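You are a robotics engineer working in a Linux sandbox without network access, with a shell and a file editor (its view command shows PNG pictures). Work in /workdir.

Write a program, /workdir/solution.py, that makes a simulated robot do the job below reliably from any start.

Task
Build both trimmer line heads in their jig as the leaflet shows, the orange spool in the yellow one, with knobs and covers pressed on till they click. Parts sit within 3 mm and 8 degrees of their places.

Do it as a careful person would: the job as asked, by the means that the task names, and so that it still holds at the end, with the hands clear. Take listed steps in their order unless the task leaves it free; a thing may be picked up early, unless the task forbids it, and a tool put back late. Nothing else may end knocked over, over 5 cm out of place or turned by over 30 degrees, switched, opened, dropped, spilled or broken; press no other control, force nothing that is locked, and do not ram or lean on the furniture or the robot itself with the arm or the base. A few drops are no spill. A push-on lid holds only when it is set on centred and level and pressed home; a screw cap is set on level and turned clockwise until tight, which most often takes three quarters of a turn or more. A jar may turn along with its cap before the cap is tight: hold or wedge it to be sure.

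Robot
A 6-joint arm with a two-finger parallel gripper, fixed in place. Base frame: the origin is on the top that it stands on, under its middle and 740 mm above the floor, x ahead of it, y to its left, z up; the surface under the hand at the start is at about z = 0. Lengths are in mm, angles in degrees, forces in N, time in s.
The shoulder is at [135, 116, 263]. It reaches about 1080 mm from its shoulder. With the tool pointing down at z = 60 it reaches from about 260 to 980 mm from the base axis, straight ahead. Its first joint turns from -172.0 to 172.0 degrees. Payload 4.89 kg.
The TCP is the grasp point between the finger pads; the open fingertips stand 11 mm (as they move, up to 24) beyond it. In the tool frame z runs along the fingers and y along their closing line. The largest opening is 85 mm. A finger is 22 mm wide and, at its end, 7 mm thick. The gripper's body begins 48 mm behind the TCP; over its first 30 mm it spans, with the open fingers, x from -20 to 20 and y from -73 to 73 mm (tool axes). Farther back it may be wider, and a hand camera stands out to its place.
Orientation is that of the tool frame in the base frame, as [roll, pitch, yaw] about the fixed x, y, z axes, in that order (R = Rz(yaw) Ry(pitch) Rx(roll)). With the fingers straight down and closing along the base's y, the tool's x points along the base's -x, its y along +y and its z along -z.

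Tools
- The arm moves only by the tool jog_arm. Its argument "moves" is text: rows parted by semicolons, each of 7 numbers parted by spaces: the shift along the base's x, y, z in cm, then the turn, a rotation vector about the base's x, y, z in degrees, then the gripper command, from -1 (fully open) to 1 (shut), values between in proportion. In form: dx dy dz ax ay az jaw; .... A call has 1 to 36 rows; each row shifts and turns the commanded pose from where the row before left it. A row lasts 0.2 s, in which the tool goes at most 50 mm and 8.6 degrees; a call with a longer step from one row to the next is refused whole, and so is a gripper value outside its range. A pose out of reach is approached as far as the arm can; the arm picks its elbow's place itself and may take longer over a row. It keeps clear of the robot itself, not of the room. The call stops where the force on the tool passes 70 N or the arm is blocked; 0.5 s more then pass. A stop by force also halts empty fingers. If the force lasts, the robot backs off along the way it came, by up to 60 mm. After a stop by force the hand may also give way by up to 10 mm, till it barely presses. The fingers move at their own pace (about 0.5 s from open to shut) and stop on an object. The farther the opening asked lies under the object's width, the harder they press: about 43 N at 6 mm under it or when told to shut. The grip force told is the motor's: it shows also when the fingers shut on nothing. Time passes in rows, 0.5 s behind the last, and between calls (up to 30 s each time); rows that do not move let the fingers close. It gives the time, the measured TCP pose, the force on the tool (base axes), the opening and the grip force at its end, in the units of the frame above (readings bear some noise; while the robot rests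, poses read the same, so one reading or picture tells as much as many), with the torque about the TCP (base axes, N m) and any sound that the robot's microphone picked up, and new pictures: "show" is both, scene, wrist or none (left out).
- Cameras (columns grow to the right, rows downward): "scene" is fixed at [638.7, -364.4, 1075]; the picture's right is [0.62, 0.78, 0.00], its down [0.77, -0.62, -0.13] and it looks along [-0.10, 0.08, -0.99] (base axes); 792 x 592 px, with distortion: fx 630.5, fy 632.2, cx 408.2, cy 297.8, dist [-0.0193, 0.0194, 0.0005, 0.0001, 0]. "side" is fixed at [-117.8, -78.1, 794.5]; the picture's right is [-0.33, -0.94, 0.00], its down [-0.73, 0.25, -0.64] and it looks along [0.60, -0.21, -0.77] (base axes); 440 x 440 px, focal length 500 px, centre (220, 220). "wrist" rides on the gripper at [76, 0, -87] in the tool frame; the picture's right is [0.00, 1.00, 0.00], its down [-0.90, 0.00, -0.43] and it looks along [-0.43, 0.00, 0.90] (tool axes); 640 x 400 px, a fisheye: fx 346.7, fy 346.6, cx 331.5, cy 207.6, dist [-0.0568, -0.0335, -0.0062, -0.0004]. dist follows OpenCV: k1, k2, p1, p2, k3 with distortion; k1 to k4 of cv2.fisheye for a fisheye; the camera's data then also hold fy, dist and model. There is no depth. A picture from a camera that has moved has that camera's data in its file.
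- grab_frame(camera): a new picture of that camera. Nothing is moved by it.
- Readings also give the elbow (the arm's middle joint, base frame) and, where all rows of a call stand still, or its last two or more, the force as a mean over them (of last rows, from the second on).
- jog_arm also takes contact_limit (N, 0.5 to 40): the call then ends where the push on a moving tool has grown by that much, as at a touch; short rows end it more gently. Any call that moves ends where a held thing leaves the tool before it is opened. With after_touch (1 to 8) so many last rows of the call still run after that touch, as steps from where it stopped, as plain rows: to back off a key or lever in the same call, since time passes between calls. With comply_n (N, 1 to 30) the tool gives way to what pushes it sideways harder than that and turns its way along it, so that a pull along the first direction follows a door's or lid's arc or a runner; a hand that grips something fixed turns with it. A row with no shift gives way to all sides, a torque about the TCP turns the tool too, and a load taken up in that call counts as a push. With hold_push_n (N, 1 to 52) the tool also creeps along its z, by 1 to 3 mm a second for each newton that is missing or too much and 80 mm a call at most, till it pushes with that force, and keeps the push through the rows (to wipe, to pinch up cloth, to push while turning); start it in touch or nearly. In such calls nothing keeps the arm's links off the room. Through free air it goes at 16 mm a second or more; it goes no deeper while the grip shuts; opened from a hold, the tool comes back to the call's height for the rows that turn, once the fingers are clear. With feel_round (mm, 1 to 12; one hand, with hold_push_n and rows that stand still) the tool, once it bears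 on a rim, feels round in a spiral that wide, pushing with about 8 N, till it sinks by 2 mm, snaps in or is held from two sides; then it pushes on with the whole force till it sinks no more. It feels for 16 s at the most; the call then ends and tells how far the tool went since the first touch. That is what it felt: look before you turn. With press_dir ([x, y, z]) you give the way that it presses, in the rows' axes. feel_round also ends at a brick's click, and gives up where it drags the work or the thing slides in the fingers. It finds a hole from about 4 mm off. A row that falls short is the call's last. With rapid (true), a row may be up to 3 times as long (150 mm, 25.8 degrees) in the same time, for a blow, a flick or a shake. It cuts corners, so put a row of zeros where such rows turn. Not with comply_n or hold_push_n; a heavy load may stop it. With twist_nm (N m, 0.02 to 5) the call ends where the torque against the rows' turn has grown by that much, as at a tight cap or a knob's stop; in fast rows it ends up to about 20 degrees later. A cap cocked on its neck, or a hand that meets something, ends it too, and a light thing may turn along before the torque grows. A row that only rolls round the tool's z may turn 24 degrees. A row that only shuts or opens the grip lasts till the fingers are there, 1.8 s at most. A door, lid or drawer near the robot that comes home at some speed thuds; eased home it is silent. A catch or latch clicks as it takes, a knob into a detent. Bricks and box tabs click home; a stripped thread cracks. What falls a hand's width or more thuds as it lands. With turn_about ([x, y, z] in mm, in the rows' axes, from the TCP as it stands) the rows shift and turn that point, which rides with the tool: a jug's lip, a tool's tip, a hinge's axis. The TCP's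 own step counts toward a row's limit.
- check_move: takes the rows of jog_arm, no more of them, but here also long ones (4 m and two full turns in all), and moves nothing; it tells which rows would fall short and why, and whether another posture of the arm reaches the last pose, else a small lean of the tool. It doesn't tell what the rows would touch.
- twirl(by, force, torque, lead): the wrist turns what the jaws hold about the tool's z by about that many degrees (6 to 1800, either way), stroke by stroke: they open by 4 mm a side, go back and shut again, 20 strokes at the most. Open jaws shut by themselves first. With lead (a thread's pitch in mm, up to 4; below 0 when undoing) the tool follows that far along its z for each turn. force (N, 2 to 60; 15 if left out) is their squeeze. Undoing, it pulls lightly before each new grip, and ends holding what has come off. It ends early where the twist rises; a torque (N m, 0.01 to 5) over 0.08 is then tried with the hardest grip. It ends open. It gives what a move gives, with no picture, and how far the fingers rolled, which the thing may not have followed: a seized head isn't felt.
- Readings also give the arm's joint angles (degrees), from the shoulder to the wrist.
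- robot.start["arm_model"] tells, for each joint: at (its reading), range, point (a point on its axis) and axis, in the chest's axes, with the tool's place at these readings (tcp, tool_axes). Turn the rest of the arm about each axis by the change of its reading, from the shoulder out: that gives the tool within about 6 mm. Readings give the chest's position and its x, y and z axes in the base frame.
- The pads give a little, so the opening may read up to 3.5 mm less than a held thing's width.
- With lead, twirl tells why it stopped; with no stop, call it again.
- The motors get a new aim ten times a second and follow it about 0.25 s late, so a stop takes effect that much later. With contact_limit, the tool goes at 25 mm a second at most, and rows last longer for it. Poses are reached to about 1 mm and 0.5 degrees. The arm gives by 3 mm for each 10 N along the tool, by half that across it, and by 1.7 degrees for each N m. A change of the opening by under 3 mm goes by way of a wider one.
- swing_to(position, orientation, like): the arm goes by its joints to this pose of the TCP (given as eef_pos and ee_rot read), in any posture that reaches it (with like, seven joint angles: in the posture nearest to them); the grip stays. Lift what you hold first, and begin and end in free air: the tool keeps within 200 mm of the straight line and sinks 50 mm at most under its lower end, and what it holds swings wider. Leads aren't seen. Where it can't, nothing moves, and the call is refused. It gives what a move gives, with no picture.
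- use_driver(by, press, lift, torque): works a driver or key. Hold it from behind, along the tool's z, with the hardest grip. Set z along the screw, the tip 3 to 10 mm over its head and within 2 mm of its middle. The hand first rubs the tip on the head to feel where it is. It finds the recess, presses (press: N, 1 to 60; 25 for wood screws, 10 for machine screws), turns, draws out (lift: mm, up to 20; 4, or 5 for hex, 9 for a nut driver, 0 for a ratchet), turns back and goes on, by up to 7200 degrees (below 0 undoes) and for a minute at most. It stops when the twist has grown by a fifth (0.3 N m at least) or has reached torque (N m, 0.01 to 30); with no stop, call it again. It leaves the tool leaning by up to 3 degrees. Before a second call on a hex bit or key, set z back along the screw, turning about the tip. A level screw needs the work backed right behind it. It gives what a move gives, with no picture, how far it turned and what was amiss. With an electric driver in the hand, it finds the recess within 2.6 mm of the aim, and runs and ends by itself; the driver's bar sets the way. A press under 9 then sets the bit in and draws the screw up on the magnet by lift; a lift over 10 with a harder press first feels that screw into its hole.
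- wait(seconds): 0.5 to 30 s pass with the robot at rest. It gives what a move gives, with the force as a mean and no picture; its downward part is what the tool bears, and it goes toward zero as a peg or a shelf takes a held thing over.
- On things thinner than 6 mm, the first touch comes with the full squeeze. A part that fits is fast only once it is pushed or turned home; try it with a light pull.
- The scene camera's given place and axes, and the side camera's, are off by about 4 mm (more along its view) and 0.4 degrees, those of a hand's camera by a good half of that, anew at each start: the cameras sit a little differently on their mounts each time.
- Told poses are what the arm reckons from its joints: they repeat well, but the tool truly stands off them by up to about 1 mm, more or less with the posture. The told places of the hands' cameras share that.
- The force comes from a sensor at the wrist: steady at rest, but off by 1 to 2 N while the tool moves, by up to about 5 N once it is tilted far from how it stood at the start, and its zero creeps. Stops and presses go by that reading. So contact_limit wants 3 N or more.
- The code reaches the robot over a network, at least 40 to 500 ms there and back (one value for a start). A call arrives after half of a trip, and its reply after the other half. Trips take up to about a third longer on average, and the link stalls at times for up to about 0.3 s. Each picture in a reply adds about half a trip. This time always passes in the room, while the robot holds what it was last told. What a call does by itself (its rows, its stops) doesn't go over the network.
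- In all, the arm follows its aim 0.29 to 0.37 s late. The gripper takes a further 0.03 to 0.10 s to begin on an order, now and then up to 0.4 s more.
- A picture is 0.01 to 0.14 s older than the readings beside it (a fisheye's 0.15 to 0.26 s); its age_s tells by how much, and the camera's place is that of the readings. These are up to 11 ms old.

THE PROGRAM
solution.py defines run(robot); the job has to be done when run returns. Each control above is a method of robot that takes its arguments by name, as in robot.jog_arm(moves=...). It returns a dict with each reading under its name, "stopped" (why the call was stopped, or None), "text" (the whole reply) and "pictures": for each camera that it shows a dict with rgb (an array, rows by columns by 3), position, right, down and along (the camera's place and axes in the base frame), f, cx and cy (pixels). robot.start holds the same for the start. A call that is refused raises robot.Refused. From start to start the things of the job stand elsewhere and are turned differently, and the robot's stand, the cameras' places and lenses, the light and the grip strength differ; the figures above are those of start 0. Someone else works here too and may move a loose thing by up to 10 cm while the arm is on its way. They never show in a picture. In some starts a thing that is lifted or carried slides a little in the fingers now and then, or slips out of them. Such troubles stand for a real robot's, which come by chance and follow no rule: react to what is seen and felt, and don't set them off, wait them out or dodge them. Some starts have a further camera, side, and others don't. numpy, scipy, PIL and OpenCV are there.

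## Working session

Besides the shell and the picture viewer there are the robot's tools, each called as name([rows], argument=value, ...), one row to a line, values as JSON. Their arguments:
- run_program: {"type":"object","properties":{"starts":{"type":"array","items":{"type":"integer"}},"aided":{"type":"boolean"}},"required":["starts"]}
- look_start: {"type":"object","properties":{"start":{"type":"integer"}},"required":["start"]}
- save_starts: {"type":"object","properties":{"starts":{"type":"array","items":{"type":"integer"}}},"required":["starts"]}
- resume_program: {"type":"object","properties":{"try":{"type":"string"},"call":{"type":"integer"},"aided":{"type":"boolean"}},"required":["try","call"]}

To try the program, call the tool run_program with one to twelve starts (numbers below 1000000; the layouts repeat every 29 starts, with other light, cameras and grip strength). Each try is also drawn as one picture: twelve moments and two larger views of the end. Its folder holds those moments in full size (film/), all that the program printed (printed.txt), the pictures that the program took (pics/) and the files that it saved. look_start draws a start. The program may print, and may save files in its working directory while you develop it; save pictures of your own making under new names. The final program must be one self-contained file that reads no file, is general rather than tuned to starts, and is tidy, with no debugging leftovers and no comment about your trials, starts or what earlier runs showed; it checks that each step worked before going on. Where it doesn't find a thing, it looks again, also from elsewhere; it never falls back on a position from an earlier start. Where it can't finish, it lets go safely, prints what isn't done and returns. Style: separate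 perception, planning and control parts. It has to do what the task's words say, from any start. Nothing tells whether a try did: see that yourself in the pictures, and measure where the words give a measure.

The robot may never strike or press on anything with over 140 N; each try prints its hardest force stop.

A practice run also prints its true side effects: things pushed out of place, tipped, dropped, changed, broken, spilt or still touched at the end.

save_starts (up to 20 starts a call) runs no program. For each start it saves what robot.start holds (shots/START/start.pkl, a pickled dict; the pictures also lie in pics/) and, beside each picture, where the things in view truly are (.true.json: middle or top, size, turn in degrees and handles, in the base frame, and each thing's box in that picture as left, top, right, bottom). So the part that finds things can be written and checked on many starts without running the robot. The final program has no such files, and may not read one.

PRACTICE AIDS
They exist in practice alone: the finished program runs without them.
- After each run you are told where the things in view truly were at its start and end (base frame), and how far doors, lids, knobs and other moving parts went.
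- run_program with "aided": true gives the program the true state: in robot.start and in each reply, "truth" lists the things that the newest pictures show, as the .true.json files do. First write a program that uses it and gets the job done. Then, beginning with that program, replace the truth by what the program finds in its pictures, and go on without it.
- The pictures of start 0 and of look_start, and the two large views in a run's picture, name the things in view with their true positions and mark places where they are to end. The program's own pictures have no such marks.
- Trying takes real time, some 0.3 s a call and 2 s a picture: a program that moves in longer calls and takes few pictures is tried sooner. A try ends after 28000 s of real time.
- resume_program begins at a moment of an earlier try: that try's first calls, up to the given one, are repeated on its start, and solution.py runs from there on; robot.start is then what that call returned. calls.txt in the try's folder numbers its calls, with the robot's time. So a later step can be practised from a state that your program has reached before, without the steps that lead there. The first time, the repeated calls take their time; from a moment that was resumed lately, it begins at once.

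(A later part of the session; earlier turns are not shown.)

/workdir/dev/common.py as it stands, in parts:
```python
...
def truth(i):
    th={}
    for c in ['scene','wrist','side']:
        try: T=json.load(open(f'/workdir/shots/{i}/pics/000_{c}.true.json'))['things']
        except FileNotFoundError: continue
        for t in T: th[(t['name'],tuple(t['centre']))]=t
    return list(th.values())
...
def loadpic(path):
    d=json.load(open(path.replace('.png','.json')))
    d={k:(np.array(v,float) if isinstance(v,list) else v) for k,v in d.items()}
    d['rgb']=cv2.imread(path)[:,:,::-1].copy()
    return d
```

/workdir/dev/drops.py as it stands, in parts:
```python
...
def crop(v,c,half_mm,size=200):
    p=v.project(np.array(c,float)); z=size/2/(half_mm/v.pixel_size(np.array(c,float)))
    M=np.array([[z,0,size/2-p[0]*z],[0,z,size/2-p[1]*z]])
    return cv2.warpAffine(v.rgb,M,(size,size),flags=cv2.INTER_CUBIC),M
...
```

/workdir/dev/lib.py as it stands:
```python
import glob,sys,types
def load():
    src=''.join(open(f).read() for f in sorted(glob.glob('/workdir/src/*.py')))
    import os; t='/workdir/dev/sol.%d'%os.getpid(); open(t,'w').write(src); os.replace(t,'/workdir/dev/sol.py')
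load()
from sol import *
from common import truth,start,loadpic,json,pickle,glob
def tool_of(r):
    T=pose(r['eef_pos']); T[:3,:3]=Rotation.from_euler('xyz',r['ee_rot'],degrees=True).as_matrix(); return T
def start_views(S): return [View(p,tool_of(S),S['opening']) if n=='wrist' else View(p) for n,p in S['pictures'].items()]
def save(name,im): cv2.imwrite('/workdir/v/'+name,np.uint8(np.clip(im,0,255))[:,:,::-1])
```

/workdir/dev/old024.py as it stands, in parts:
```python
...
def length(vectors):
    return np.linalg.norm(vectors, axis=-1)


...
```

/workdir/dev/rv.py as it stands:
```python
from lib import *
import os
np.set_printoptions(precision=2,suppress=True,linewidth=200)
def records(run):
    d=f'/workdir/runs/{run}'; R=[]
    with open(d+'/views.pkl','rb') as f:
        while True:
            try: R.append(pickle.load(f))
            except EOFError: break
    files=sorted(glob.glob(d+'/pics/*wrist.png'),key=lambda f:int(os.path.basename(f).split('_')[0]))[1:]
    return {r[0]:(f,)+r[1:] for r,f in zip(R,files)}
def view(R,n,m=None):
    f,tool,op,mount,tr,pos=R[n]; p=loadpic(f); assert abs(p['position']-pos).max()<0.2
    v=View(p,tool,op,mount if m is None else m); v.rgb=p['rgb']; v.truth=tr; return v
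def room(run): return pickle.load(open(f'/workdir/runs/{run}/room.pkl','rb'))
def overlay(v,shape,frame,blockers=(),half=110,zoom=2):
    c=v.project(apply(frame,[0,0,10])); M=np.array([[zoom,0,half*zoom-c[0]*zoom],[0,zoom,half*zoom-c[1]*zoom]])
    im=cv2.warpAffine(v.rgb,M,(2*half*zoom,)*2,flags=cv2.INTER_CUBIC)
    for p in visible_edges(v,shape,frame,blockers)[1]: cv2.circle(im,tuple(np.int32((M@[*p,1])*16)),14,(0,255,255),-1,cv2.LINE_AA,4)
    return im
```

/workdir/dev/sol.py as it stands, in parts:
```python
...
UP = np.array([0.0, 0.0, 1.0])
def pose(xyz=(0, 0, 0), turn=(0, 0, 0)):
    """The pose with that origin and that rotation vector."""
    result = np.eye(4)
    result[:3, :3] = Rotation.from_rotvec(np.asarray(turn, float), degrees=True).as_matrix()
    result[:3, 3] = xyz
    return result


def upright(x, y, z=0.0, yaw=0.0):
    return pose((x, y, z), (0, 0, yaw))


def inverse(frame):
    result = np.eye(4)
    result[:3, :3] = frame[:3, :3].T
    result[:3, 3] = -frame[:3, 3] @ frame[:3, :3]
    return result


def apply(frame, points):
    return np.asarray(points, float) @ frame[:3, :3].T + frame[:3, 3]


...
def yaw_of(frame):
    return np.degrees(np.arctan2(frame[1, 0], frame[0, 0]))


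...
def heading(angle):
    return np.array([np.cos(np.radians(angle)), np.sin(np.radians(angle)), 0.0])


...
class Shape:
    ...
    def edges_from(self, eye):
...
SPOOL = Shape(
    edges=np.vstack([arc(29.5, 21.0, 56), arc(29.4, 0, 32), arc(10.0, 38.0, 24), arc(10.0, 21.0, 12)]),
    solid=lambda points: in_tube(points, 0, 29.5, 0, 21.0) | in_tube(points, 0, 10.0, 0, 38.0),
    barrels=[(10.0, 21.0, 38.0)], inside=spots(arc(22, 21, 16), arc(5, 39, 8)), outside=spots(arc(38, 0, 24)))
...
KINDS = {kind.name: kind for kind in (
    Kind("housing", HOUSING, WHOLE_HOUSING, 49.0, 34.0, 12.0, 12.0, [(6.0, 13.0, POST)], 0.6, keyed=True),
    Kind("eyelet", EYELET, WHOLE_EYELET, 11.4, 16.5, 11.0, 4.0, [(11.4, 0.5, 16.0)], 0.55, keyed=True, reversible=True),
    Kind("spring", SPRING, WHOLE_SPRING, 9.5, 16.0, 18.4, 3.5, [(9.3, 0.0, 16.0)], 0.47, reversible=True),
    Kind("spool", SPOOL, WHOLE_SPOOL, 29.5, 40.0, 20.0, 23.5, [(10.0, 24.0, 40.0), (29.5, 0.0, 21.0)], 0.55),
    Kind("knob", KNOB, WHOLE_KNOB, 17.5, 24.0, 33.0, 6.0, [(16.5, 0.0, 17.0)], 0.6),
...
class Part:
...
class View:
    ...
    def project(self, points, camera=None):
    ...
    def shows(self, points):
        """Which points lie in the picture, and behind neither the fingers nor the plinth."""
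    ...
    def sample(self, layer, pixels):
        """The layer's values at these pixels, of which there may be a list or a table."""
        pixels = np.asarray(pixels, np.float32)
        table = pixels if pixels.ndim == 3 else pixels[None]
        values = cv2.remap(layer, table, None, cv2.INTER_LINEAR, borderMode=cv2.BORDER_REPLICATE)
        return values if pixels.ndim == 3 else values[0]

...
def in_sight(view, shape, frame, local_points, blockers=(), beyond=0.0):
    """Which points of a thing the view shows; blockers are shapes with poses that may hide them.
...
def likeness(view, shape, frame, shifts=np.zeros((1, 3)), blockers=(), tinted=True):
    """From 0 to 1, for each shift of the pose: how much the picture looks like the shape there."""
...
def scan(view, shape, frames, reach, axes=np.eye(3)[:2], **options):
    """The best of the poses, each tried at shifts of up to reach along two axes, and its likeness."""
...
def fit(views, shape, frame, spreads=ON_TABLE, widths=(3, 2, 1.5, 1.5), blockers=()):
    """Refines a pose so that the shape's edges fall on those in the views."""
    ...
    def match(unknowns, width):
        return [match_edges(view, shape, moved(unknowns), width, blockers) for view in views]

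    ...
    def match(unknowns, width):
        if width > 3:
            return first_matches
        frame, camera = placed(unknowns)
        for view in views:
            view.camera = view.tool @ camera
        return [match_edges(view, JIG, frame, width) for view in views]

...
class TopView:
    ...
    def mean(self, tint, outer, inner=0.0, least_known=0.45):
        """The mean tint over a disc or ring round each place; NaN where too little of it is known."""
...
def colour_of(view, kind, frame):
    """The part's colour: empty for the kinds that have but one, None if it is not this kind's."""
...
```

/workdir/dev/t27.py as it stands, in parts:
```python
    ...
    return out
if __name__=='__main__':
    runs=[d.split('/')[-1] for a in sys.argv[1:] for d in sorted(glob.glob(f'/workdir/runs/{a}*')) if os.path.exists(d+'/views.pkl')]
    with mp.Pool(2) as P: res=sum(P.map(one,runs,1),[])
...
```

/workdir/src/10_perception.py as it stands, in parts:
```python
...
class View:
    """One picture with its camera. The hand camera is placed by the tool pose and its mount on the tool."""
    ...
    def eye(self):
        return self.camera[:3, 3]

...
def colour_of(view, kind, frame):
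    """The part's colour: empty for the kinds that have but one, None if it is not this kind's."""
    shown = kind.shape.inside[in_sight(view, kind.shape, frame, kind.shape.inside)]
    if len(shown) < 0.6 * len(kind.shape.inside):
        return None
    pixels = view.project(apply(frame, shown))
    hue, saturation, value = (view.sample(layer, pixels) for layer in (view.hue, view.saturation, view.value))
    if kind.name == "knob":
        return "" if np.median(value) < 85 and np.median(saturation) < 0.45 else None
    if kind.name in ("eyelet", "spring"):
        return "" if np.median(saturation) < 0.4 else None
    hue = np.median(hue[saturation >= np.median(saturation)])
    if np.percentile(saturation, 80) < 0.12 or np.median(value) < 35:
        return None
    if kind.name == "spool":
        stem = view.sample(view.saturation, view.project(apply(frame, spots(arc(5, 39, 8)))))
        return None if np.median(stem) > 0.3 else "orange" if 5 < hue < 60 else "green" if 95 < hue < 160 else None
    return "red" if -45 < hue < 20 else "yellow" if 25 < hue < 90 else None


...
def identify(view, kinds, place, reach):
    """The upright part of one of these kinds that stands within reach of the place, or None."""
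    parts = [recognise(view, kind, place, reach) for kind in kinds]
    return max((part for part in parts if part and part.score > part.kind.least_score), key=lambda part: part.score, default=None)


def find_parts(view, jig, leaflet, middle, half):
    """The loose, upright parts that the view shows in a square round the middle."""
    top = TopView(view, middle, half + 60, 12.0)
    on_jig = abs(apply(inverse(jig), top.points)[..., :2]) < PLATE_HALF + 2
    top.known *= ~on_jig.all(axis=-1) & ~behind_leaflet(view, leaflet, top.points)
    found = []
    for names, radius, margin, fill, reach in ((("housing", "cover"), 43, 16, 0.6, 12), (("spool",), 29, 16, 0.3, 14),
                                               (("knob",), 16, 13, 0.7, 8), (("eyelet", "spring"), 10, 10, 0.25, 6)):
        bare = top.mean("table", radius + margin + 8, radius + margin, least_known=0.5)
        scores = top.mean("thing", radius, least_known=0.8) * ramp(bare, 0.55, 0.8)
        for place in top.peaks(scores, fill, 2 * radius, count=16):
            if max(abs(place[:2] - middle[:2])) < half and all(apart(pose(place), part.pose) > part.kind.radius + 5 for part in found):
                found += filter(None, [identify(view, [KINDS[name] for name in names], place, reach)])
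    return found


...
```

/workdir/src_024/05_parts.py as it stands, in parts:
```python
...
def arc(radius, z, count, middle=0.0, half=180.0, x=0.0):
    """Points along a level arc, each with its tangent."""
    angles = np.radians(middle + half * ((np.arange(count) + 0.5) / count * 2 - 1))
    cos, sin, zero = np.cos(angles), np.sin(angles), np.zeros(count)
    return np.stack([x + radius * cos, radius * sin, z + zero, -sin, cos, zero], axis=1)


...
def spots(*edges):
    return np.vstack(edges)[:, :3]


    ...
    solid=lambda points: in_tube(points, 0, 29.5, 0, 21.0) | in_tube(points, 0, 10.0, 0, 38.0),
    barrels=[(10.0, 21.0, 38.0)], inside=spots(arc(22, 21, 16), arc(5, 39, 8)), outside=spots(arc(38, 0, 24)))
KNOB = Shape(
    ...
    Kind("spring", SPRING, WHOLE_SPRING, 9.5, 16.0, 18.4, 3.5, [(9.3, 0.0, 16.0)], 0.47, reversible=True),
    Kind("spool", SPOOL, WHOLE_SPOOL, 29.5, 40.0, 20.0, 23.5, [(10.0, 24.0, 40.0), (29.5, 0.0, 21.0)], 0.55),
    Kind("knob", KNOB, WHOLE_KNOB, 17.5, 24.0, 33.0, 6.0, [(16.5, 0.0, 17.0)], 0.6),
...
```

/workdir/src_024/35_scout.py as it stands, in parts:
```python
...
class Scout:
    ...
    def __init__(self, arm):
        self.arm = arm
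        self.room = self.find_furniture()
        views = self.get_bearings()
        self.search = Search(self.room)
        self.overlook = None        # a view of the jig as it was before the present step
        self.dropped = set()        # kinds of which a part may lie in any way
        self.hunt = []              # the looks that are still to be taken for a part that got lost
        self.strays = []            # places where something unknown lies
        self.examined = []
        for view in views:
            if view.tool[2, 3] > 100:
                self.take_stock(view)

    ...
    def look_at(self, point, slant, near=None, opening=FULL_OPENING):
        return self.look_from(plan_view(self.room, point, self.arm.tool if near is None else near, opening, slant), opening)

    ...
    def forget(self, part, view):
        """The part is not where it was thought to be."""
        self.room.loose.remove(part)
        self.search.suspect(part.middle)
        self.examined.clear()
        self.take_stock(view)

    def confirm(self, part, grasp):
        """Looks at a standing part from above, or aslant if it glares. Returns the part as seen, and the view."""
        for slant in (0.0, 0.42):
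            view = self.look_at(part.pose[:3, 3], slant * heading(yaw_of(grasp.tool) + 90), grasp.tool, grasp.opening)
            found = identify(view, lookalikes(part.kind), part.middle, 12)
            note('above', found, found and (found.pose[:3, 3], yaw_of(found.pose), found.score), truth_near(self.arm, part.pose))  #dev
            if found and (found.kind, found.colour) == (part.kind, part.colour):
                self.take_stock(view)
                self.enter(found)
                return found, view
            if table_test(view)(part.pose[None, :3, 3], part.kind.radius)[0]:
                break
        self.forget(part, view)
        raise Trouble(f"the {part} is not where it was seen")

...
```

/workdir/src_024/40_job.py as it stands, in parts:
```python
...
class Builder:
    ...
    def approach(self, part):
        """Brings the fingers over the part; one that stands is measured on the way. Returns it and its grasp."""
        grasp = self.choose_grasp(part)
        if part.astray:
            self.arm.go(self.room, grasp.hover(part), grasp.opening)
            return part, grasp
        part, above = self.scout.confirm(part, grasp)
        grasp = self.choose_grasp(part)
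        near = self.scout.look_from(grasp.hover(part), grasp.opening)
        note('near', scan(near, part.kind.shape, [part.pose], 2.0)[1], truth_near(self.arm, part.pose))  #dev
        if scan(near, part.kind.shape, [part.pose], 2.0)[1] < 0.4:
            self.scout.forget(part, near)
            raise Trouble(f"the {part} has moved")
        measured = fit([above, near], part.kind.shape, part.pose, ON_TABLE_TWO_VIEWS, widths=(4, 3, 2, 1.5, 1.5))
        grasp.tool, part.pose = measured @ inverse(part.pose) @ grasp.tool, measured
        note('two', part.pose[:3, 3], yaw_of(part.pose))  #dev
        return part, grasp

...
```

```bash
cd /workdir && python3 dev/summ.py 026 | cut -c1-200 | grep -v "has moved" | head -70; grep -n "===== orange" runs/026_start120/log.txt | head -3; awk '/===== orange/{n++} n==1||n==2' runs/026_start120/log.txt | cut -c1-220 | head -50; grep -h "^near" runs/02[046]*/log.txt | awk '{print $2}' | sort -n | head -60 | tr '\n' ' '
```

```text
026_start117 placed 14 t 821.70
  101.30 p17 yellow housing yellow: 2 checks, off [0.38 0.08] score 0.56 []
  144.00 p25 red housing red: 2 checks, off [ 0.21 -0.07] score 0.55 []
026_start118 placed 14 t 704.40
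  297.90 p45 eyelet red: TROUBLE the eyelet does not sit in the fingers as it did
026_start119 placed 14 t 597.20
  91.10 p17 yellow housing yellow: 2 checks, off [ 0.31 -0.19] score 0.54 []
  492.90 p84 knob yellow: 2 checks, off [-0.38 -0.1 ] score 0.63 []
  526.20 p90 knob red: 2 checks, off [ 0.69 -0.22] score 0.61 []
026_start120 placed 8 t 841.50
026_start121 placed 14 t 684.20
  91.20 p17 yellow housing yellow: 2 checks, off [ 0.27 -0.28] score 0.57 []
  189.80 p32 eyelet yellow: TROUBLE the eyelet does not sit in the fingers as it did
  385.20 p66 spring red: TROUBLE the spring does not sit in the fingers as it did
026_start122 placed 14 t 605.20
  91.50 p17 yellow housing yellow: 2 checks, off [ 0.28 -0.03] score 0.57 []
  144.00 p26 red housing red: 2 checks, off [ 0.58 -0.16] score 0.62 []
  298.10 p52 eyelet red: TROUBLE the eyelet does not sit in the fingers as it did
026_start123 placed 14 t 844.80
  304.20 p47 eyelet red: TROUBLE the eyelet has slipped out
  335.80 p52 eyelet red: FOUND eyelet (False, array([ 284.9, -809.5,    8.2]), 0) []
  441.10 p66 spring red: TROUBLE the spring is not where it was seen
  460.90 p69 spring red: TROUBLE the spring has slipped out
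  479.70 p73 spring red: FOUND spring (True, array([ 340.3, -687.2,    7.7]), 89) []
  710.10 p98 knob yellow: 2 checks, off [-0.06  0.06] score 0.62 []
  754.50 p104 knob red: 2 checks, off [-0.28  0.13] score 0.58 []
026_start124 placed 14 t 572.40
026_start125 placed 14 t 727.00
  633.10 p90 knob red: 2 checks, off [-0.04  0.13] score 0.59 []
026_start126 placed 14 t 621.60
  130.70 p27 eyelet yellow: TROUBLE the eyelet does not sit in the fingers as it did
  408.30 p75 green spool red: TROUBLE the green spool is not where it was seen
  505.60 p90 knob yellow: 2 checks, off [0.35 0.26] score 0.63 []
  545.40 p96 knob red: 2 checks, off [-0.03  0.1 ] score 0.59 []
026_start127 placed 14 t 679.70
  116.30 p24 red housing red: 3 checks, off [-0.62 -0.46] score 0.57 []
  216.00 p42 eyelet red: TROUBLE the eyelet does not sit in the fingers as it did
  558.20 p89 knob yellow: 2 checks, off [-0.06  0.23] score 0.62 []
026_start128 placed 14 t 647.50
  76.50 p16 yellow housing yellow: 2 checks, off [-0.36 -0.3 ] score 0.61 []
451:===== orange spool of the yellow head
471:===== orange spool of the yellow head
491:===== orange spool of the yellow head
===== orange spool of the yellow head
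   > 374.30 [250.0, -568.7, 78.9] [179.7, -0.2, 90.1] F [-0.6, 0.5, -0.7] o 26.90 0.00   
   > 377.60 [249.6, -499.9, 184.2] [-179.7, 0.0, -179.7] F [0.1, 0.1, 0.0] o 85.10 0.10   
   > 378.60 [249.5, -500.1, 184.1] [-179.7, -0.1, -179.8] F [-0.01, 0.03, -0.39] o 85.10 0.00   {'pic': 63}
overlook [0.66, 0.65, 0.68, 0.67, 0.84, 0.72, 0.51, 0.57]
   direct gaps [-100. -100. -100. -100. -100. -100. -100. -100. -100. -100. -100. -100. -100. -100. -100. -100. -100. -100. -100. -100. -100. -100. -100. -100.]
   cost 14.30
grasp orange spool (array([ 127.15, -243.29,   49.76]), 102, 13, np.int64(13), np.True_, np.float64(33.0), np.float64(20.0))
   > 383.90 [134.3, -292.1, 83.8] [179.7, -23.9, 102.7] F [-0.6, 2.2, -0.2] o 32.80 0.20   
   > 384.90 [134.4, -292.5, 84.0] [179.8, -23.9, 102.8] F [-0.86, 1.54, -0.34] o 32.80 0.00   {'pic': 64}
above orange spool (array([ 126.35, -239.81,   -0.  ]), np.float64(0.0006877807336883409), 0.8476633766215333) []
  stock orange spool [ 126.34 -239.82   20.  ] False 0.85 0.56 []
  stock orange spool [ 126.35 -239.81   20.  ] False 0.85 0.56 []
   direct gaps [-100. -100. -100. -100. -100. -100. -100. -100. -100. -100. -100. -100. -100. -100. -100. -100. -100. -100. -100. -100. -100. -100. -100. -100.]
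   cost 12.66
grasp orange spool (array([ 127.07, -243.85,   49.76]), 100, 13, np.int64(13), np.True_, np.float64(33.0), np.float64(20.0))
   > 388.70 [127.0, -244.1, 74.4] [179.8, -13.1, 99.9] F [-0.7, 1.1, 0.4] o 32.80 0.10   
   > 389.80 [127.0, -244.0, 74.4] [179.8, -13.2, 99.9] F [-0.58, 0.77, 0.09] o 32.80 0.00   {'pic': 65}
near 0.00 []
TROUBLE the orange spool has moved
===== orange spool of the yellow head
   > 391.10 [126.9, -244.0, 80.0] [179.9, -13.1, 99.9] F [-0.5, 1.0, -1.0] o 32.80 0.00   
   > 393.00 [170.0, -339.9, 185.0] [-179.6, -14.9, 89.9] F [-0.8, 1.1, -0.3] o 85.10 0.00   
   > 394.00 [169.8, -339.9, 184.7] [-179.7, -14.8, 89.9] F [-0.92, 1.44, -0.41] o 85.10 0.10   {'pic': 66}
  stock orange spool [ 126.11 -239.71   20.  ] False 0.75 0.85 []
   direct gaps [-100. -100. -100. -100. -100. -100. -100. -100. -100. -100. -100. -100. -100. -100. -100. -100. -100. -100. -100. -100. -100. -100. -100. -100.]
   cost 13.29
grasp orange spool (array([ 126.97, -243.72,   49.76]), 102, 13, np.int64(13), np.True_, np.float64(33.0), np.float64(20.0))
   > 398.60 [128.1, -311.1, 93.2] [179.8, -12.2, 102.2] F [-0.6, 0.7, -0.4] o 33.30 0.00   
   > 399.60 [128.3, -311.2, 93.4] [-180.0, -12.1, 102.1] F [-0.64, 0.99, 0.01] o 33.30 0.10   {'pic': 67}
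above orange spool (array([ 126.45, -240.13,   -0.  ]), np.float64(-0.4804490773705992), 0.851860802792919) []
  stock orange spool [ 126.46 -240.13   20.  ] False 0.85 0.56 []
  stock orange spool [ 126.45 -240.13   20.  ] False 0.85 0.56 []
   direct gaps [-100. -100. -100. -100. -100. -100. -100. -100. -100. -100. -100. -100. -100. -100. -100. -100. -100. -100. -100. -100. -100. -100. -100. -100.]
   cost 12.76
grasp orange spool (array([ 126.54, -244.23,   49.76]), 91, 13, np.int64(13), np.True_, np.float64(33.0), np.float64(20.0))
   > 403.60 [126.5, -244.3, 73.7] [179.9, -13.1, 91.5] F [-0.8, 1.3, -0.1] o 33.30 0.10   
   > 404.70 [126.5, -244.2, 73.7] [179.9, -13.1, 91.5] F [-1.13, 1.17, 0.0] o 33.30 0.10   {'pic': 68}
near 0.00 []
TROUBLE the orange spool has moved
0.00 0.00 0.00 0.00 0.00 0.00 0.00 0.00 0.00 0.00 0.00 0.00 0.00 0.00 0.00 0.00 0.00 0.00 0.00 0.00 0.00 0.00 0.00 0.00 0.00 0.01 0.02 0.03 0.03 0.03 0.55 0.55 0.56 0.56 0.56 0.58 0.59 0.59 0.59 0.59 0.59 0.60 0.60 0.60 0.61 0.61 0.61 0.61 0.61 0.61 0.61 0.62 0.62 0.62 0.62 0.62 0.63 0.63 0.63 0.63 
```

```bash
cd /workdir/dev && python3 - <<'E'
from rv import *
R=records('026_start120'); ims=[]
for n in (64,65):
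    v=view(R,n); im=v.rgb.copy(); f=upright(126.4,-240)
    e=SPOOL.edges_from(apply(inverse(f),v.eye)); P=apply(f,e[:,:3]); ok=in_sight(v,SPOOL,f,e[:,:3])
    print(n,v.eye,ok.mean(),v.shows(P).mean())
    for p,o in zip(v.project(P),ok): cv2.circle(im,tuple(np.int32(p*16)),16,(0,0,255) if o else (255,0,0),-1,cv2.LINE_AA,4)
    ims.append(im)
save('a.png',np.hstack(ims))
E
```

```text
64 [ 125.66 -258.62  193.12] 0.7132352941176471 1.0
65 [ 116.6  -190.36  175.13] 0.16911764705882354 0.25
```

View /workdir/v/a.png

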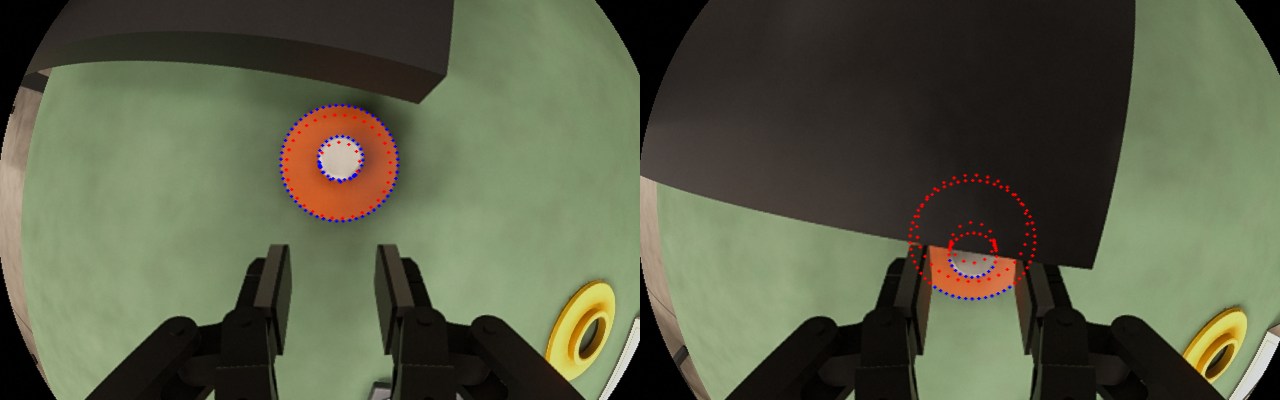

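```bash
cd /workdir && python3 - <<'E'
p='src/40_job.py'; s=open(p).read()
old='''        if scan(near, part.kind.shape, [part.pose], 2.0)[1] < 0.4:
            self.scout.forget(part, near)
'''
new='''        if near.shows(part.hull).mean() > 0.45 and scan(near, part.kind.shape, [part.pose], 2.0)[1] < 0.4:
            self.failed.append(grasp.tool)
            self.scout.forget(part, near)
'''
assert old in s; s=s.replace(old,new); open(p,'w').write(s)
p='src/35_scout.py'; s=open(p).read()
s=s.replace('''        self.examined = []
        for view''','''        self.examined = []
        self.sides = itertools.count(90, 110)       # each second look at a part comes from another side
        for view''')
old='''            view = self.look_at(part.pose[:3, 3], slant * heading(yaw_of(grasp.tool) + 90), grasp.tool, grasp.opening)
'''
new='''            side = heading(yaw_of(grasp.tool) + next(self.sides)) if slant else UP
            view = self.look_at(part.pose[:3, 3], slant * side, grasp.tool, grasp.opening)
'''
assert old in s; s=s.replace(old,new); open(p,'w').write(s)
E
grep -n -B8 -A12 "is not where" runs/026_start123/log.txt | cut -c1-200;  grep -n -B12 -A12 "is not where" runs/026_start126/log.txt | cut -c1-200; cd dev; python3 - <<'E'
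from rv import *
import re
out=[]
for f in sorted(glob.glob('/workdir/runs/026*/log.txt')):
    run=f.split('/')[-2]; R=records(run); pic=0; last=None
    for l in open(f):
        m=re.search(r"'pic': (\d+)",l); pic=int(m.group(1)) if m else pic
        m=re.match(r'above (.*?) \(array\(\[(.*?)\]\), np.float64\((.*?)\)',l)
        if m: last=Part(KINDS[m.group(1).split()[-1]],'',upright(*np.array(m.group(2).split(','),float)[:2],yaw=float(m.group(3))))
        if l.startswith('near') and run!='026_start120': out.append((round(view(R,pic).shows(last.hull).mean(),2),last.kind.name,l.split()[1]))
print(sorted(out)[:25])
E
```

```text
427-   > 436.30 [220.8, -699.6, 93.9] [179.4, -11.6, -120.3] F [0.5, 0.0, 0.1] o 31.60 0.10   
428-   > 437.60 [220.9, -699.4, 93.8] [179.5, -11.7, -120.4] F [0.28, 0.29, 0.14] o 31.60 0.10   {'pic': 65}
429-above None None []
430-   > 439.80 [286.0, -737.9, 78.6] [-179.7, -12.2, -120.6] F [0.1, 0.3, 0.1] o 31.60 0.00   
431-   > 441.10 [285.7, -738.0, 78.8] [-179.7, -12.2, -120.6] F [0.08, 0.17, 0.16] o 31.60 0.00   {'pic': 66}
432-above None None []
433-  stock green spool [ 286.86 -748.57   20.  ] False 0.76 0.52 []
434-  stock knob [ 179.07 -764.13   12.  ] False 0.82 0.55 []
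435:TROUBLE the spring is not where it was seen
436-===== spring of the red head
437-   direct gaps [  15.   14.   21.   33.   31.   27.   24.   24.   23.   24.   25.   29.   32.   31.   31.   34.   31.   27.   24. -100.   23.   24.   25.   29.]
438-grasp spring direct
439-   > 444.30 [453.8, -700.6, 94.4] [179.9, -12.0, -134.9] F [-0.3, -0.2, 0.1] o 31.60 0.10   
440-   > 445.60 [453.9, -700.6, 94.3] [180.0, -11.9, -134.9] F [-0.13, 0.05, 0.1] o 31.60 0.10   {'pic': 67}
441-above spring (array([ 413.92, -740.86,   -0.  ]), np.float64(0.00029000736304969806), 0.8158505531374249) []
442-  stock red cover [ 377.79 -631.16    9.5 ] False 0.78 0.64 []
443-  stock spring [ 413.92 -740.86    8.  ] False 0.82 0.55 []
444-   direct gaps [  15.   13.   21.   33.   30.   27.   24.   23.   23.   24.   25.   29.   32.   31.   31.   34.   30.   27.   24. -100.   23.   24.   25.   29.]
445-grasp spring direct
446-   > 448.50 [413.7, -740.9, 48.4] [179.9, -0.3, -134.9] F [0.3, 0.2, 0.1] o 31.60 0.10   
447-   > 449.80 [413.9, -740.8, 48.4] [179.9, -0.4, -134.8] F [0.32, 0.05, 0.1] o 31.60 0.10   {'pic': 68}
500-overlook [0.68, 0.66, 0.7, 0.69, 0.73, 0.7, 0.0, 0.57, 0.73]
501-   > 399.60 [700.5, -459.8, 184.6] [-179.7, 10.0, 90.0] F [0.3, 0.6, 0.5] o 85.10 0.00   
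502-   > 400.60 [700.6, -459.4, 184.8] [-179.8, 10.1, 89.9] F [0.11, 0.35, 0.61] o 85.10 0.10   {'pic': 73}
503-  stock green spool [ 524.29 -523.85   20.  ] False 0.71 1.01 []
504-   direct gaps [  85.   85.   85.   85.   85.   85.   85.   85.   85.   85.   85.   85.   85.   85.   85.   85.   85.   85.   85.   85. -100.   85.   85.   85.]
505-grasp green spool direct
506-   > 404.40 [485.1, -562.6, 93.9] [179.9, -12.3, 45.1] F [-0.4, 0.0, 0.0] o 33.60 0.10   
507-   > 405.40 [484.8, -562.7, 93.9] [179.9, -12.1, 45.2] F [-0.32, -0.01, -0.01] o 33.60 0.10   {'pic': 74}
508-above None None []
509-   > 407.30 [451.1, -544.3, 93.4] [179.8, 0.1, 75.0] F [0.0, -0.2, 0.3] o 33.60 0.10   
510-   > 408.30 [451.2, -544.2, 93.3] [179.9, 0.0, 74.9] F [0.1, -0.08, -0.05] o 33.60 0.00   {'pic': 75}
511-above None None []
512:TROUBLE the green spool is not where it was seen
513-===== green spool of the red head
514-   > 411.00 [530.5, -516.3, 184.7] [-179.8, -14.8, 44.8] F [-0.4, -0.2, -0.7] o 85.10 0.00   
515-   > 412.00 [530.4, -516.3, 184.6] [-179.9, -14.9, 44.9] F [-0.31, -0.44, -0.39] o 85.10 0.00   {'pic': 76}
516-  stock green spool [ 524.85 -523.84   20.  ] False 0.66 0.86 []
517-  stray [ 621.65 -512.46   23.  ] 10.08 False False
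518-  stray [ 600.92 -488.97   23.  ] 9.04 False False
519-   direct gaps [  85.   85.   85.   85.   85.   85.   85.   85.   85.   85.   85.   85.   85.   85.   85.   85.   85.   85.   85.   85. -100.   85.   85.   85.]
520-grasp green spool direct
521-   > 415.40 [485.8, -563.9, 94.4] [-179.8, -12.3, 45.0] F [-0.2, -0.5, -0.1] o 32.80 0.20   
522-   > 416.40 [485.8, -563.8, 94.3] [-179.8, -12.2, 45.0] F [-0.17, -0.34, 0.08] o 32.80 0.10   {'pic': 77}
523-above None None []
524-   > 418.30 [451.1, -543.8, 92.9] [179.9, 0.0, 75.1] F [-0.3, 0.0, -0.3] o 32.80 0.10   
[(np.float64(0.57), 'housing', '0.70'), (np.float64(0.65), 'housing', '0.74'), (np.float64(0.73), 'housing', '0.79'), (np.float64(0.74), 'housing', '0.77'), (np.float64(0.74), 'housing', '0.78'), (np.float64(0.75), 'housing', '0.73'), (np.float64(0.75), 'housing', '0.74'), (np.float64(0.75), 'housing', '0.75'), (np.float64(0.75), 'housing', '0.76'), (np.float64(0.75), 'housing', '0.76'), (np.float64(0.75), 'housing', '0.76'), (np.float64(0.75), 'housing', '0.77'), (np.float64(0.75), 'housing', '0.77'), (np.float64(0.75), 'housing', '0.78'), (np.float64(0.75), 'housing', '0.79'), (np.float64(0.75), 'housing', '0.79'), (np.float64(0.75), 'housing', '0.79'), (np.float64(0.75), 'housing', '0.79'), (np.float64(0.76), 'housing', '0.73'), (np.float64(0.76), 'housing', '0.74'), (np.float64(0.76), 'housing', '0.77'), (np.float64(0.76), 'housing', '0.77'), (np.float64(0.76), 'housing', '0.77'), (np.float64(0.76), 'housing', '0.78'), (np.float64(0.79), 'housing', '0.77')]
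```

```bash
cd /workdir/dev && python3 - <<'E'
from drops import *
R=records('026_start126'); rows=[]
for n in (74,75,77,78):
    v=view(R,n); c=(524,-524,20); im,M=crop(v,c,55,220)
    lay=[cv2.warpAffine(np.float32(x),M,(220,220)) for x in (v.tints['thing']*255,v.saturation*500)]
    rows.append(np.vstack([im]+[np.dstack([l]*3) for l in lay]))
    k=KINDS['spool']; f=fit([v],SPOOL,upright(524.5,-524))
    px=v.project(apply(f,SPOOL.inside))
    print(n,f[:2,3],likeness(v,SPOOL,f),likeness(v,SPOOL,f,tinted=False),colour_of(v,k,f),np.median(v.sample(v.hue,px[:16])),np.median(v.sample(v.saturation,px[:16])),np.median(v.sample(v.value,px[:16])),np.median(v.sample(v.saturation,px[16:])))
save('a.png',np.hstack(rows))
E
grep -n "stock spring" ../runs/026_start123/log.txt
```

```text
74 [ 524.22 -523.97] [0.5] [0.53] green 117.539444 0.29000452 152.21053 0.0012811674
75 [ 525.05 -524.4 ] [0.48] [0.5] green 116.869156 0.33386046 147.30115 0.001429807
77 [ 524.66 -523.96] [0.54] [0.55] green 117.93062 0.31443268 157.62866 0.0014852183
78 [ 525.05 -524.59] [0.6] [0.56] green 117.78409 0.4012537 161.19098 0.0018574127
20:  stock spring [ 315.73 -347.3     8.  ] False 0.62 0.84 []
25:  stock spring [ 316.17 -347.18    8.  ] False 0.64 0.81 []
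30:  stock spring [ 191.98 -747.82    8.  ] False 0.54 1.01 []
84:  stock spring [ 413.83 -740.94    8.  ] False 0.47 0.91 []
168:  stock spring [ 315.95 -347.      8.  ] False 0.69 0.57 []
211:  stock spring [ 315.67 -345.4     8.  ] False 0.56 0.58 []
385:  stock spring [ 316.13 -347.04    8.  ] False 0.91 0.55 []
443:  stock spring [ 413.92 -740.86    8.  ] False 0.82 0.55 []
474:  stock spring [ 340.29 -687.19    7.74] True 0.44 0.00 []
497:  stock spring [ 245.   -811.85    8.  ] False 0.80 0.55 []
```

View /workdir/v/a.png

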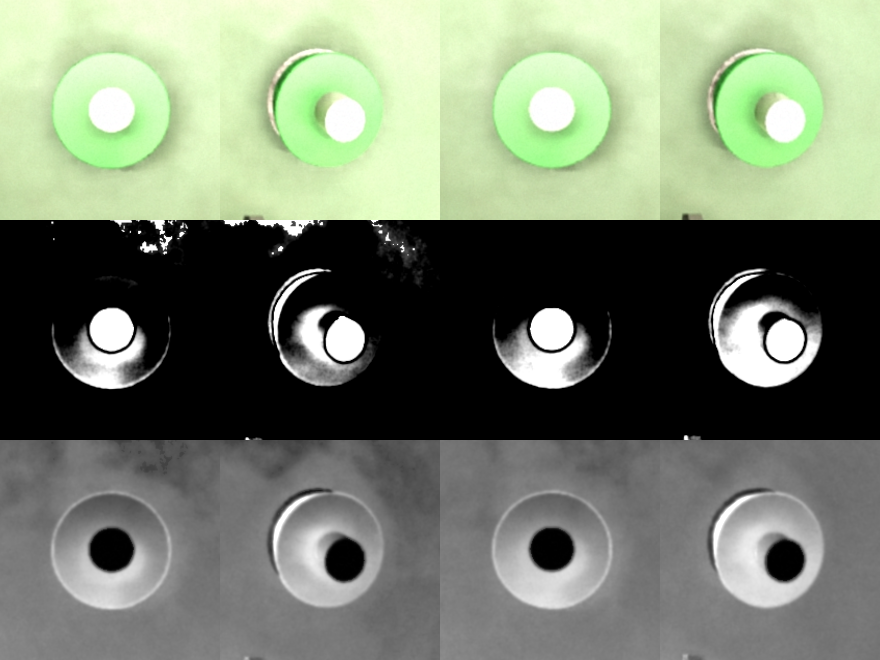

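```bash
cd /workdir && python3 - <<'E'
p='src/05_parts.py'; s=open(p).read()
s=s.replace("inside=spots(arc(22, 21, 16), arc(5, 39, 8)), outside=spots(arc(38, 0, 24)))","inside=spots(arc(21, 21, 14), arc(5, 39, 12)), outside=spots(arc(38, 0, 24)))")
s=s.replace("(29.5, 0.0, 21.0)], 0.55),","(29.5, 0.0, 21.0)], 0.48),")
open(p,'w').write(s)
p='src/10_perception.py'; s=open(p).read()
s=s.replace('(("spool",), 29, 16, 0.3, 14)','(("spool",), 29, 16, 0.2, 14)'); open(p,'w').write(s)
E
cd dev && cat > t33.py <<'E'
# old against new stock-taking on all pictures taken from high up
from rv import *
import old024 as O, sol, re, multiprocessing as mp
cv2.setNumThreads(1)
def one(run):
    R=records(run); out=[]; jig,leaf,mount=room(run); n0=0
    for pic in R:
        f,tool,op,_,tr,pos=R[pic]
        if tool[2,3]<85 or op<20 or (tool[2,3]<150 and pic%3): continue
        p=loadpic(f); res=[]
        for M in (O,sol):
            v=M.View(p,tool,op,mount); res.append([(str(g),round(g.score,2),g.pose[:2,3].round().tolist()) for g in M.find_parts(v,jig,leaf,v.eye,1.2*v.eye[2])])
        for i,tag in ((0,'lost'),(1,'new')):
            for a in res[i]:
                if not any(a[0]==b[0] and length(np.subtract(a[2],b[2]))<4 for b in res[1-i]):
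                    n=int(run.split('start')[1])%29
                    d=min([length(np.subtract(a[2],t['centre'][:2])) for k in (n,n+29) if k<40 for t in truth(k) if t['name'].split()[-1]==a[0].split()[-1]]+[999])
                    out.append((tag,a,round(d),run,pic))
    return out
if __name__=='__main__':
    runs=[d.split('/')[-1] for a in sys.argv[1:] for d in sorted(glob.glob(f'/workdir/runs/{a}*')) if os.path.exists(d+'/views.pkl')]
    with mp.Pool(2) as P: res=sum(P.map(one,runs,1),[])
    for r in sorted(res): print(*r)
E
time python3 t33.py 026; python3 t27.py 026 | tail -22
```

```text
lost ('knob', 0.82, [388.0, -710.0]) 0 026_start120 39
lost ('red cover', 0.7, [663.0, -133.0]) 1 026_start126 54
new ('green spool', 0.48, [390.0, -695.0]) 272 026_start120 39
new ('green spool', 0.51, [525.0, -524.0]) 1 026_start126 75
new ('yellow cover', 0.62, [587.0, -14.0]) 0 026_start126 54
new ('yellow cover', 0.65, [588.0, -14.0]) 1 026_start126 66
new ('yellow cover', 0.65, [588.0, -14.0]) 1 026_start126 83
new ('yellow cover', 0.66, [485.0, -423.0]) 1 026_start122 47
new ('yellow cover', 0.66, [485.0, -423.0]) 1 026_start122 76
new ('yellow cover', 0.66, [587.0, -14.0]) 0 026_start126 1
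new ('yellow cover', 0.67, [485.0, -423.0]) 1 026_start122 33
new ('yellow cover', 0.67, [485.0, -423.0]) 1 026_start122 39
new ('yellow cover', 0.67, [485.0, -423.0]) 1 026_start122 58
new ('yellow cover', 0.67, [486.0, -423.0]) 0 026_start122 88
new ('yellow cover', 0.68, [485.0, -422.0]) 1 026_start122 64
new ('yellow cover', 0.69, [485.0, -423.0]) 1 026_start122 18
new ('yellow cover', 0.7, [516.0, -119.0]) 1 026_start117 1
new ('yellow housing', 0.71, [458.0, -366.0]) 1 026_start126 1
026_start117 94 yellow cover ('None', 0) ('yellow cover', 0.69) 0.0
026_start118 77 green spool ('green spool', 0.58) ('green spool', 0.61) 0.0
026_start122 95 yellow cover ('yellow cover', 0.69) ('yellow cover', 0.75) 0.0
026_start122 98 yellow cover ('yellow cover', 0.72) ('yellow cover', 0.76) 0.0
026_start123 88 green spool ('green spool', 0.58) ('green spool', 0.61) 0.0
026_start124 91 yellow cover ('yellow cover', 0.74) ('yellow cover', 0.78) 0.1
026_start125 92 yellow cover ('yellow cover', 0.75) ('yellow cover', 0.8) 0.0
026_start126 74 green spool ('None', 0) ('green spool', 0.54) 0.8
026_start126 75 green spool ('None', 0) ('green spool', 0.51) 0.2
026_start126 77 green spool ('None', 0) ('green spool', 0.58) 0.6
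026_start127 10 yellow housing ('yellow housing', 0.74) ('yellow housing', 0.77) 0.0
026_start127 76 green spool ('None', 0) ('green spool', 0.55) 0.5
026_start127 79 green spool ('green spool', 0.58) ('green spool', 0.61) 0.0
eyelet [array([0.63, 0.78, 0.85]), array([0.63, 0.78, 0.85])]
green spool [array([0.58, 0.58, 0.7 ]), array([0.51, 0.55, 0.64])]
knob [array([0.85, 0.87, 0.89]), array([0.85, 0.87, 0.89])]
orange spool [array([0.75, 0.78, 0.85]), array([0.75, 0.78, 0.85])]
red cover [array([0.76, 0.76, 0.77]), array([0.76, 0.76, 0.77])]
red housing [array([0.67, 0.78, 0.81]), array([0.67, 0.78, 0.81])]
spring [array([0.75, 0.78, 0.82]), array([0.75, 0.78, 0.82])]
yellow cover [array([0.69, 0.7 , 0.74]), array([0.69, 0.7 , 0.76])]
yellow housing [array([0.71, 0.74, 0.8 ]), array([0.71, 0.72, 0.81])]
real	4m54.277s
user	9m18.937s
sys	0m8.832s
```

```bash
cd /workdir && python3 - <<'E'
p='src/10_perception.py'; s=open(p).read()
old='''        stem = view.sample(view.saturation, view.project(apply(frame, spots(arc(5, 39, 8)))))
        return None if np.median(stem) > 0.3 else "orange" if 5 < hue < 60 else "green" if 95 < hue < 160 else None
'''
new='''        stem = view.project(apply(frame, spots(arc(5, 39, 8))))
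        white = np.median(view.sample(view.saturation, stem)) < 0.3 and np.median(view.sample(view.value, stem)) > 85
        return None if not white else "orange" if 5 < hue < 60 else "green" if 95 < hue < 160 else None
'''
assert old in s; s=s.replace(old,new); open(p,'w').write(s)
E
cd dev; python3 - <<'E'
from drops import *
import old024 as O, sol
R=records('026_start126'); jig,leaf,mount=room('026_start126'); f,tool,op,_,tr,pos=R[54]; p=loadpic(f)
for M in (O,sol):
    v=M.View(p,tool,op,mount); print([(str(g),round(g.score,2),g.pose[:2,3].round().tolist()) for g in M.find_parts(v,jig,leaf,v.eye,1.2*v.eye[2])],v.eye)
    print(M.identify(v,[M.KINDS['cover']],np.array([663,-133,0.]),12))
v=view(R,54); save('a.png',np.hstack([v.rgb,np.dstack([v.tints['thing']*255]*3)]))
import re
vals=[]
for run in [d.split('/')[-1] for d in sorted(glob.glob('/workdir/runs/02[046]*'))]:
    R=records(run); pic=0
    for l in open(f'/workdir/runs/{run}/log.txt'):
        m=re.search(r"'pic': (\d+)",l); pic=int(m.group(1)) if m else pic
        m=re.match(r'  stock \w+ spool \[(.*?)\] False',l)
        if m and pic>9 and run!='026_start120':
            c=np.array(m.group(1).split(),float); v=view(R,pic); vals.append(np.median(v.sample(v.value,v.project(spots(arc(5,39,8))+c*[1,1,0]))))
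print(np.percentile(vals,[0,1,5,50]))
E
```

```text
[('red cover', 0.7, [663.0, -133.0]), ('orange spool', 0.65, [379.0, 51.0]), ('knob', 0.78, [283.0, -112.0]), ('spring', 0.51, [812.0, -339.0])] [ 477.11 -230.54  276.1 ]
red cover
[('yellow cover', 0.62, [587.0, -14.0]), ('orange spool', 0.65, [379.0, 51.0]), ('knob', 0.78, [283.0, -112.0]), ('spring', 0.51, [812.0, -339.0])] [ 477.11 -230.54  276.1 ]
red cover
[145.61 157.6  162.9  186.85]
```

View /workdir/v/a.png

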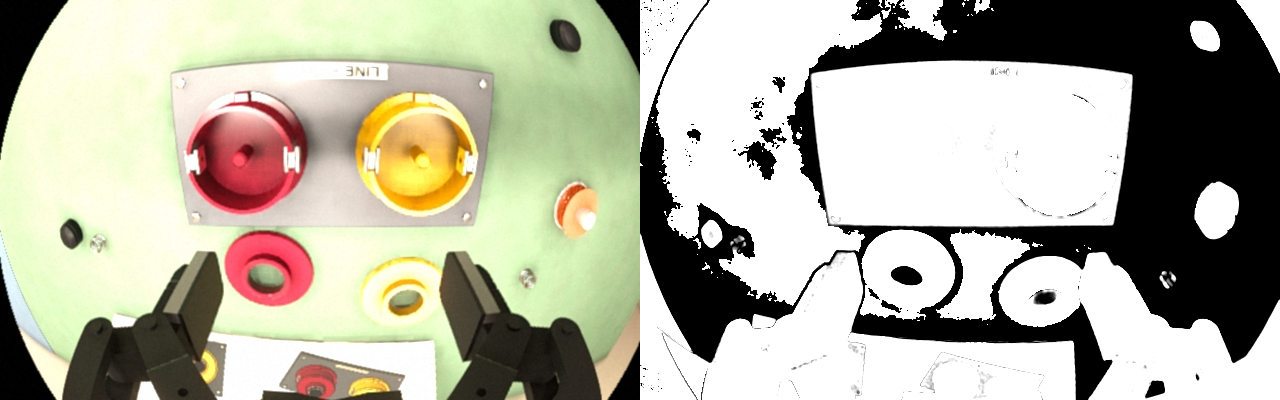

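```bash
cd /workdir/dev; python3 - <<'E'
from drops import *
R=records('026_start126'); v=view(R,54); s=cv2.GaussianBlur(np.float32(v.rgb),(0,0),0.7)
print('ceil',np.percentile(s,99.7,axis=(0,1)))
for name,(x,y) in dict(left=(90,150),left2=(60,280),between=(340,280),top=(230,20),ok=(520,120),cover=(375,290),cover2=(410,268),rim=(420,212),paper=(300,350)).items(): print(name,s[y-1:y+2,x-1:x+2].mean(axis=(0,1)).round())
R=records('024_start117')
for n,P in ((16,dict(cover=(175,180),cover2=(220,215),tab=(290,150))),(26,dict(tab=(200,60),tab2=(420,60)))):
    v=view(R,n); s=cv2.GaussianBlur(np.float32(v.rgb),(0,0),0.7); print('ceil',np.percentile(s,99.7,axis=(0,1)))
    for name,(x,y) in P.items(): print(name,s[y-1:y+2,x-1:x+2].mean(axis=(0,1)).round())
E
```

```text
ceil [255.   255.   254.94]
left [251. 254. 220.]
left2 [243. 254. 210.]
between [254. 254. 226.]
top [250. 255. 218.]
ok [174. 196. 145.]
cover [255. 255. 229.]
cover2 [255. 255. 234.]
rim [255. 248. 178.]
paper [244. 242. 239.]
ceil [250.65 243.11 204.42]
cover [243. 235. 166.]
cover2 [247. 230. 109.]
tab [214. 229. 182.]
ceil [255.   255.   250.28]
tab [240. 255. 205.]
tab2 [219. 234. 181.]
```

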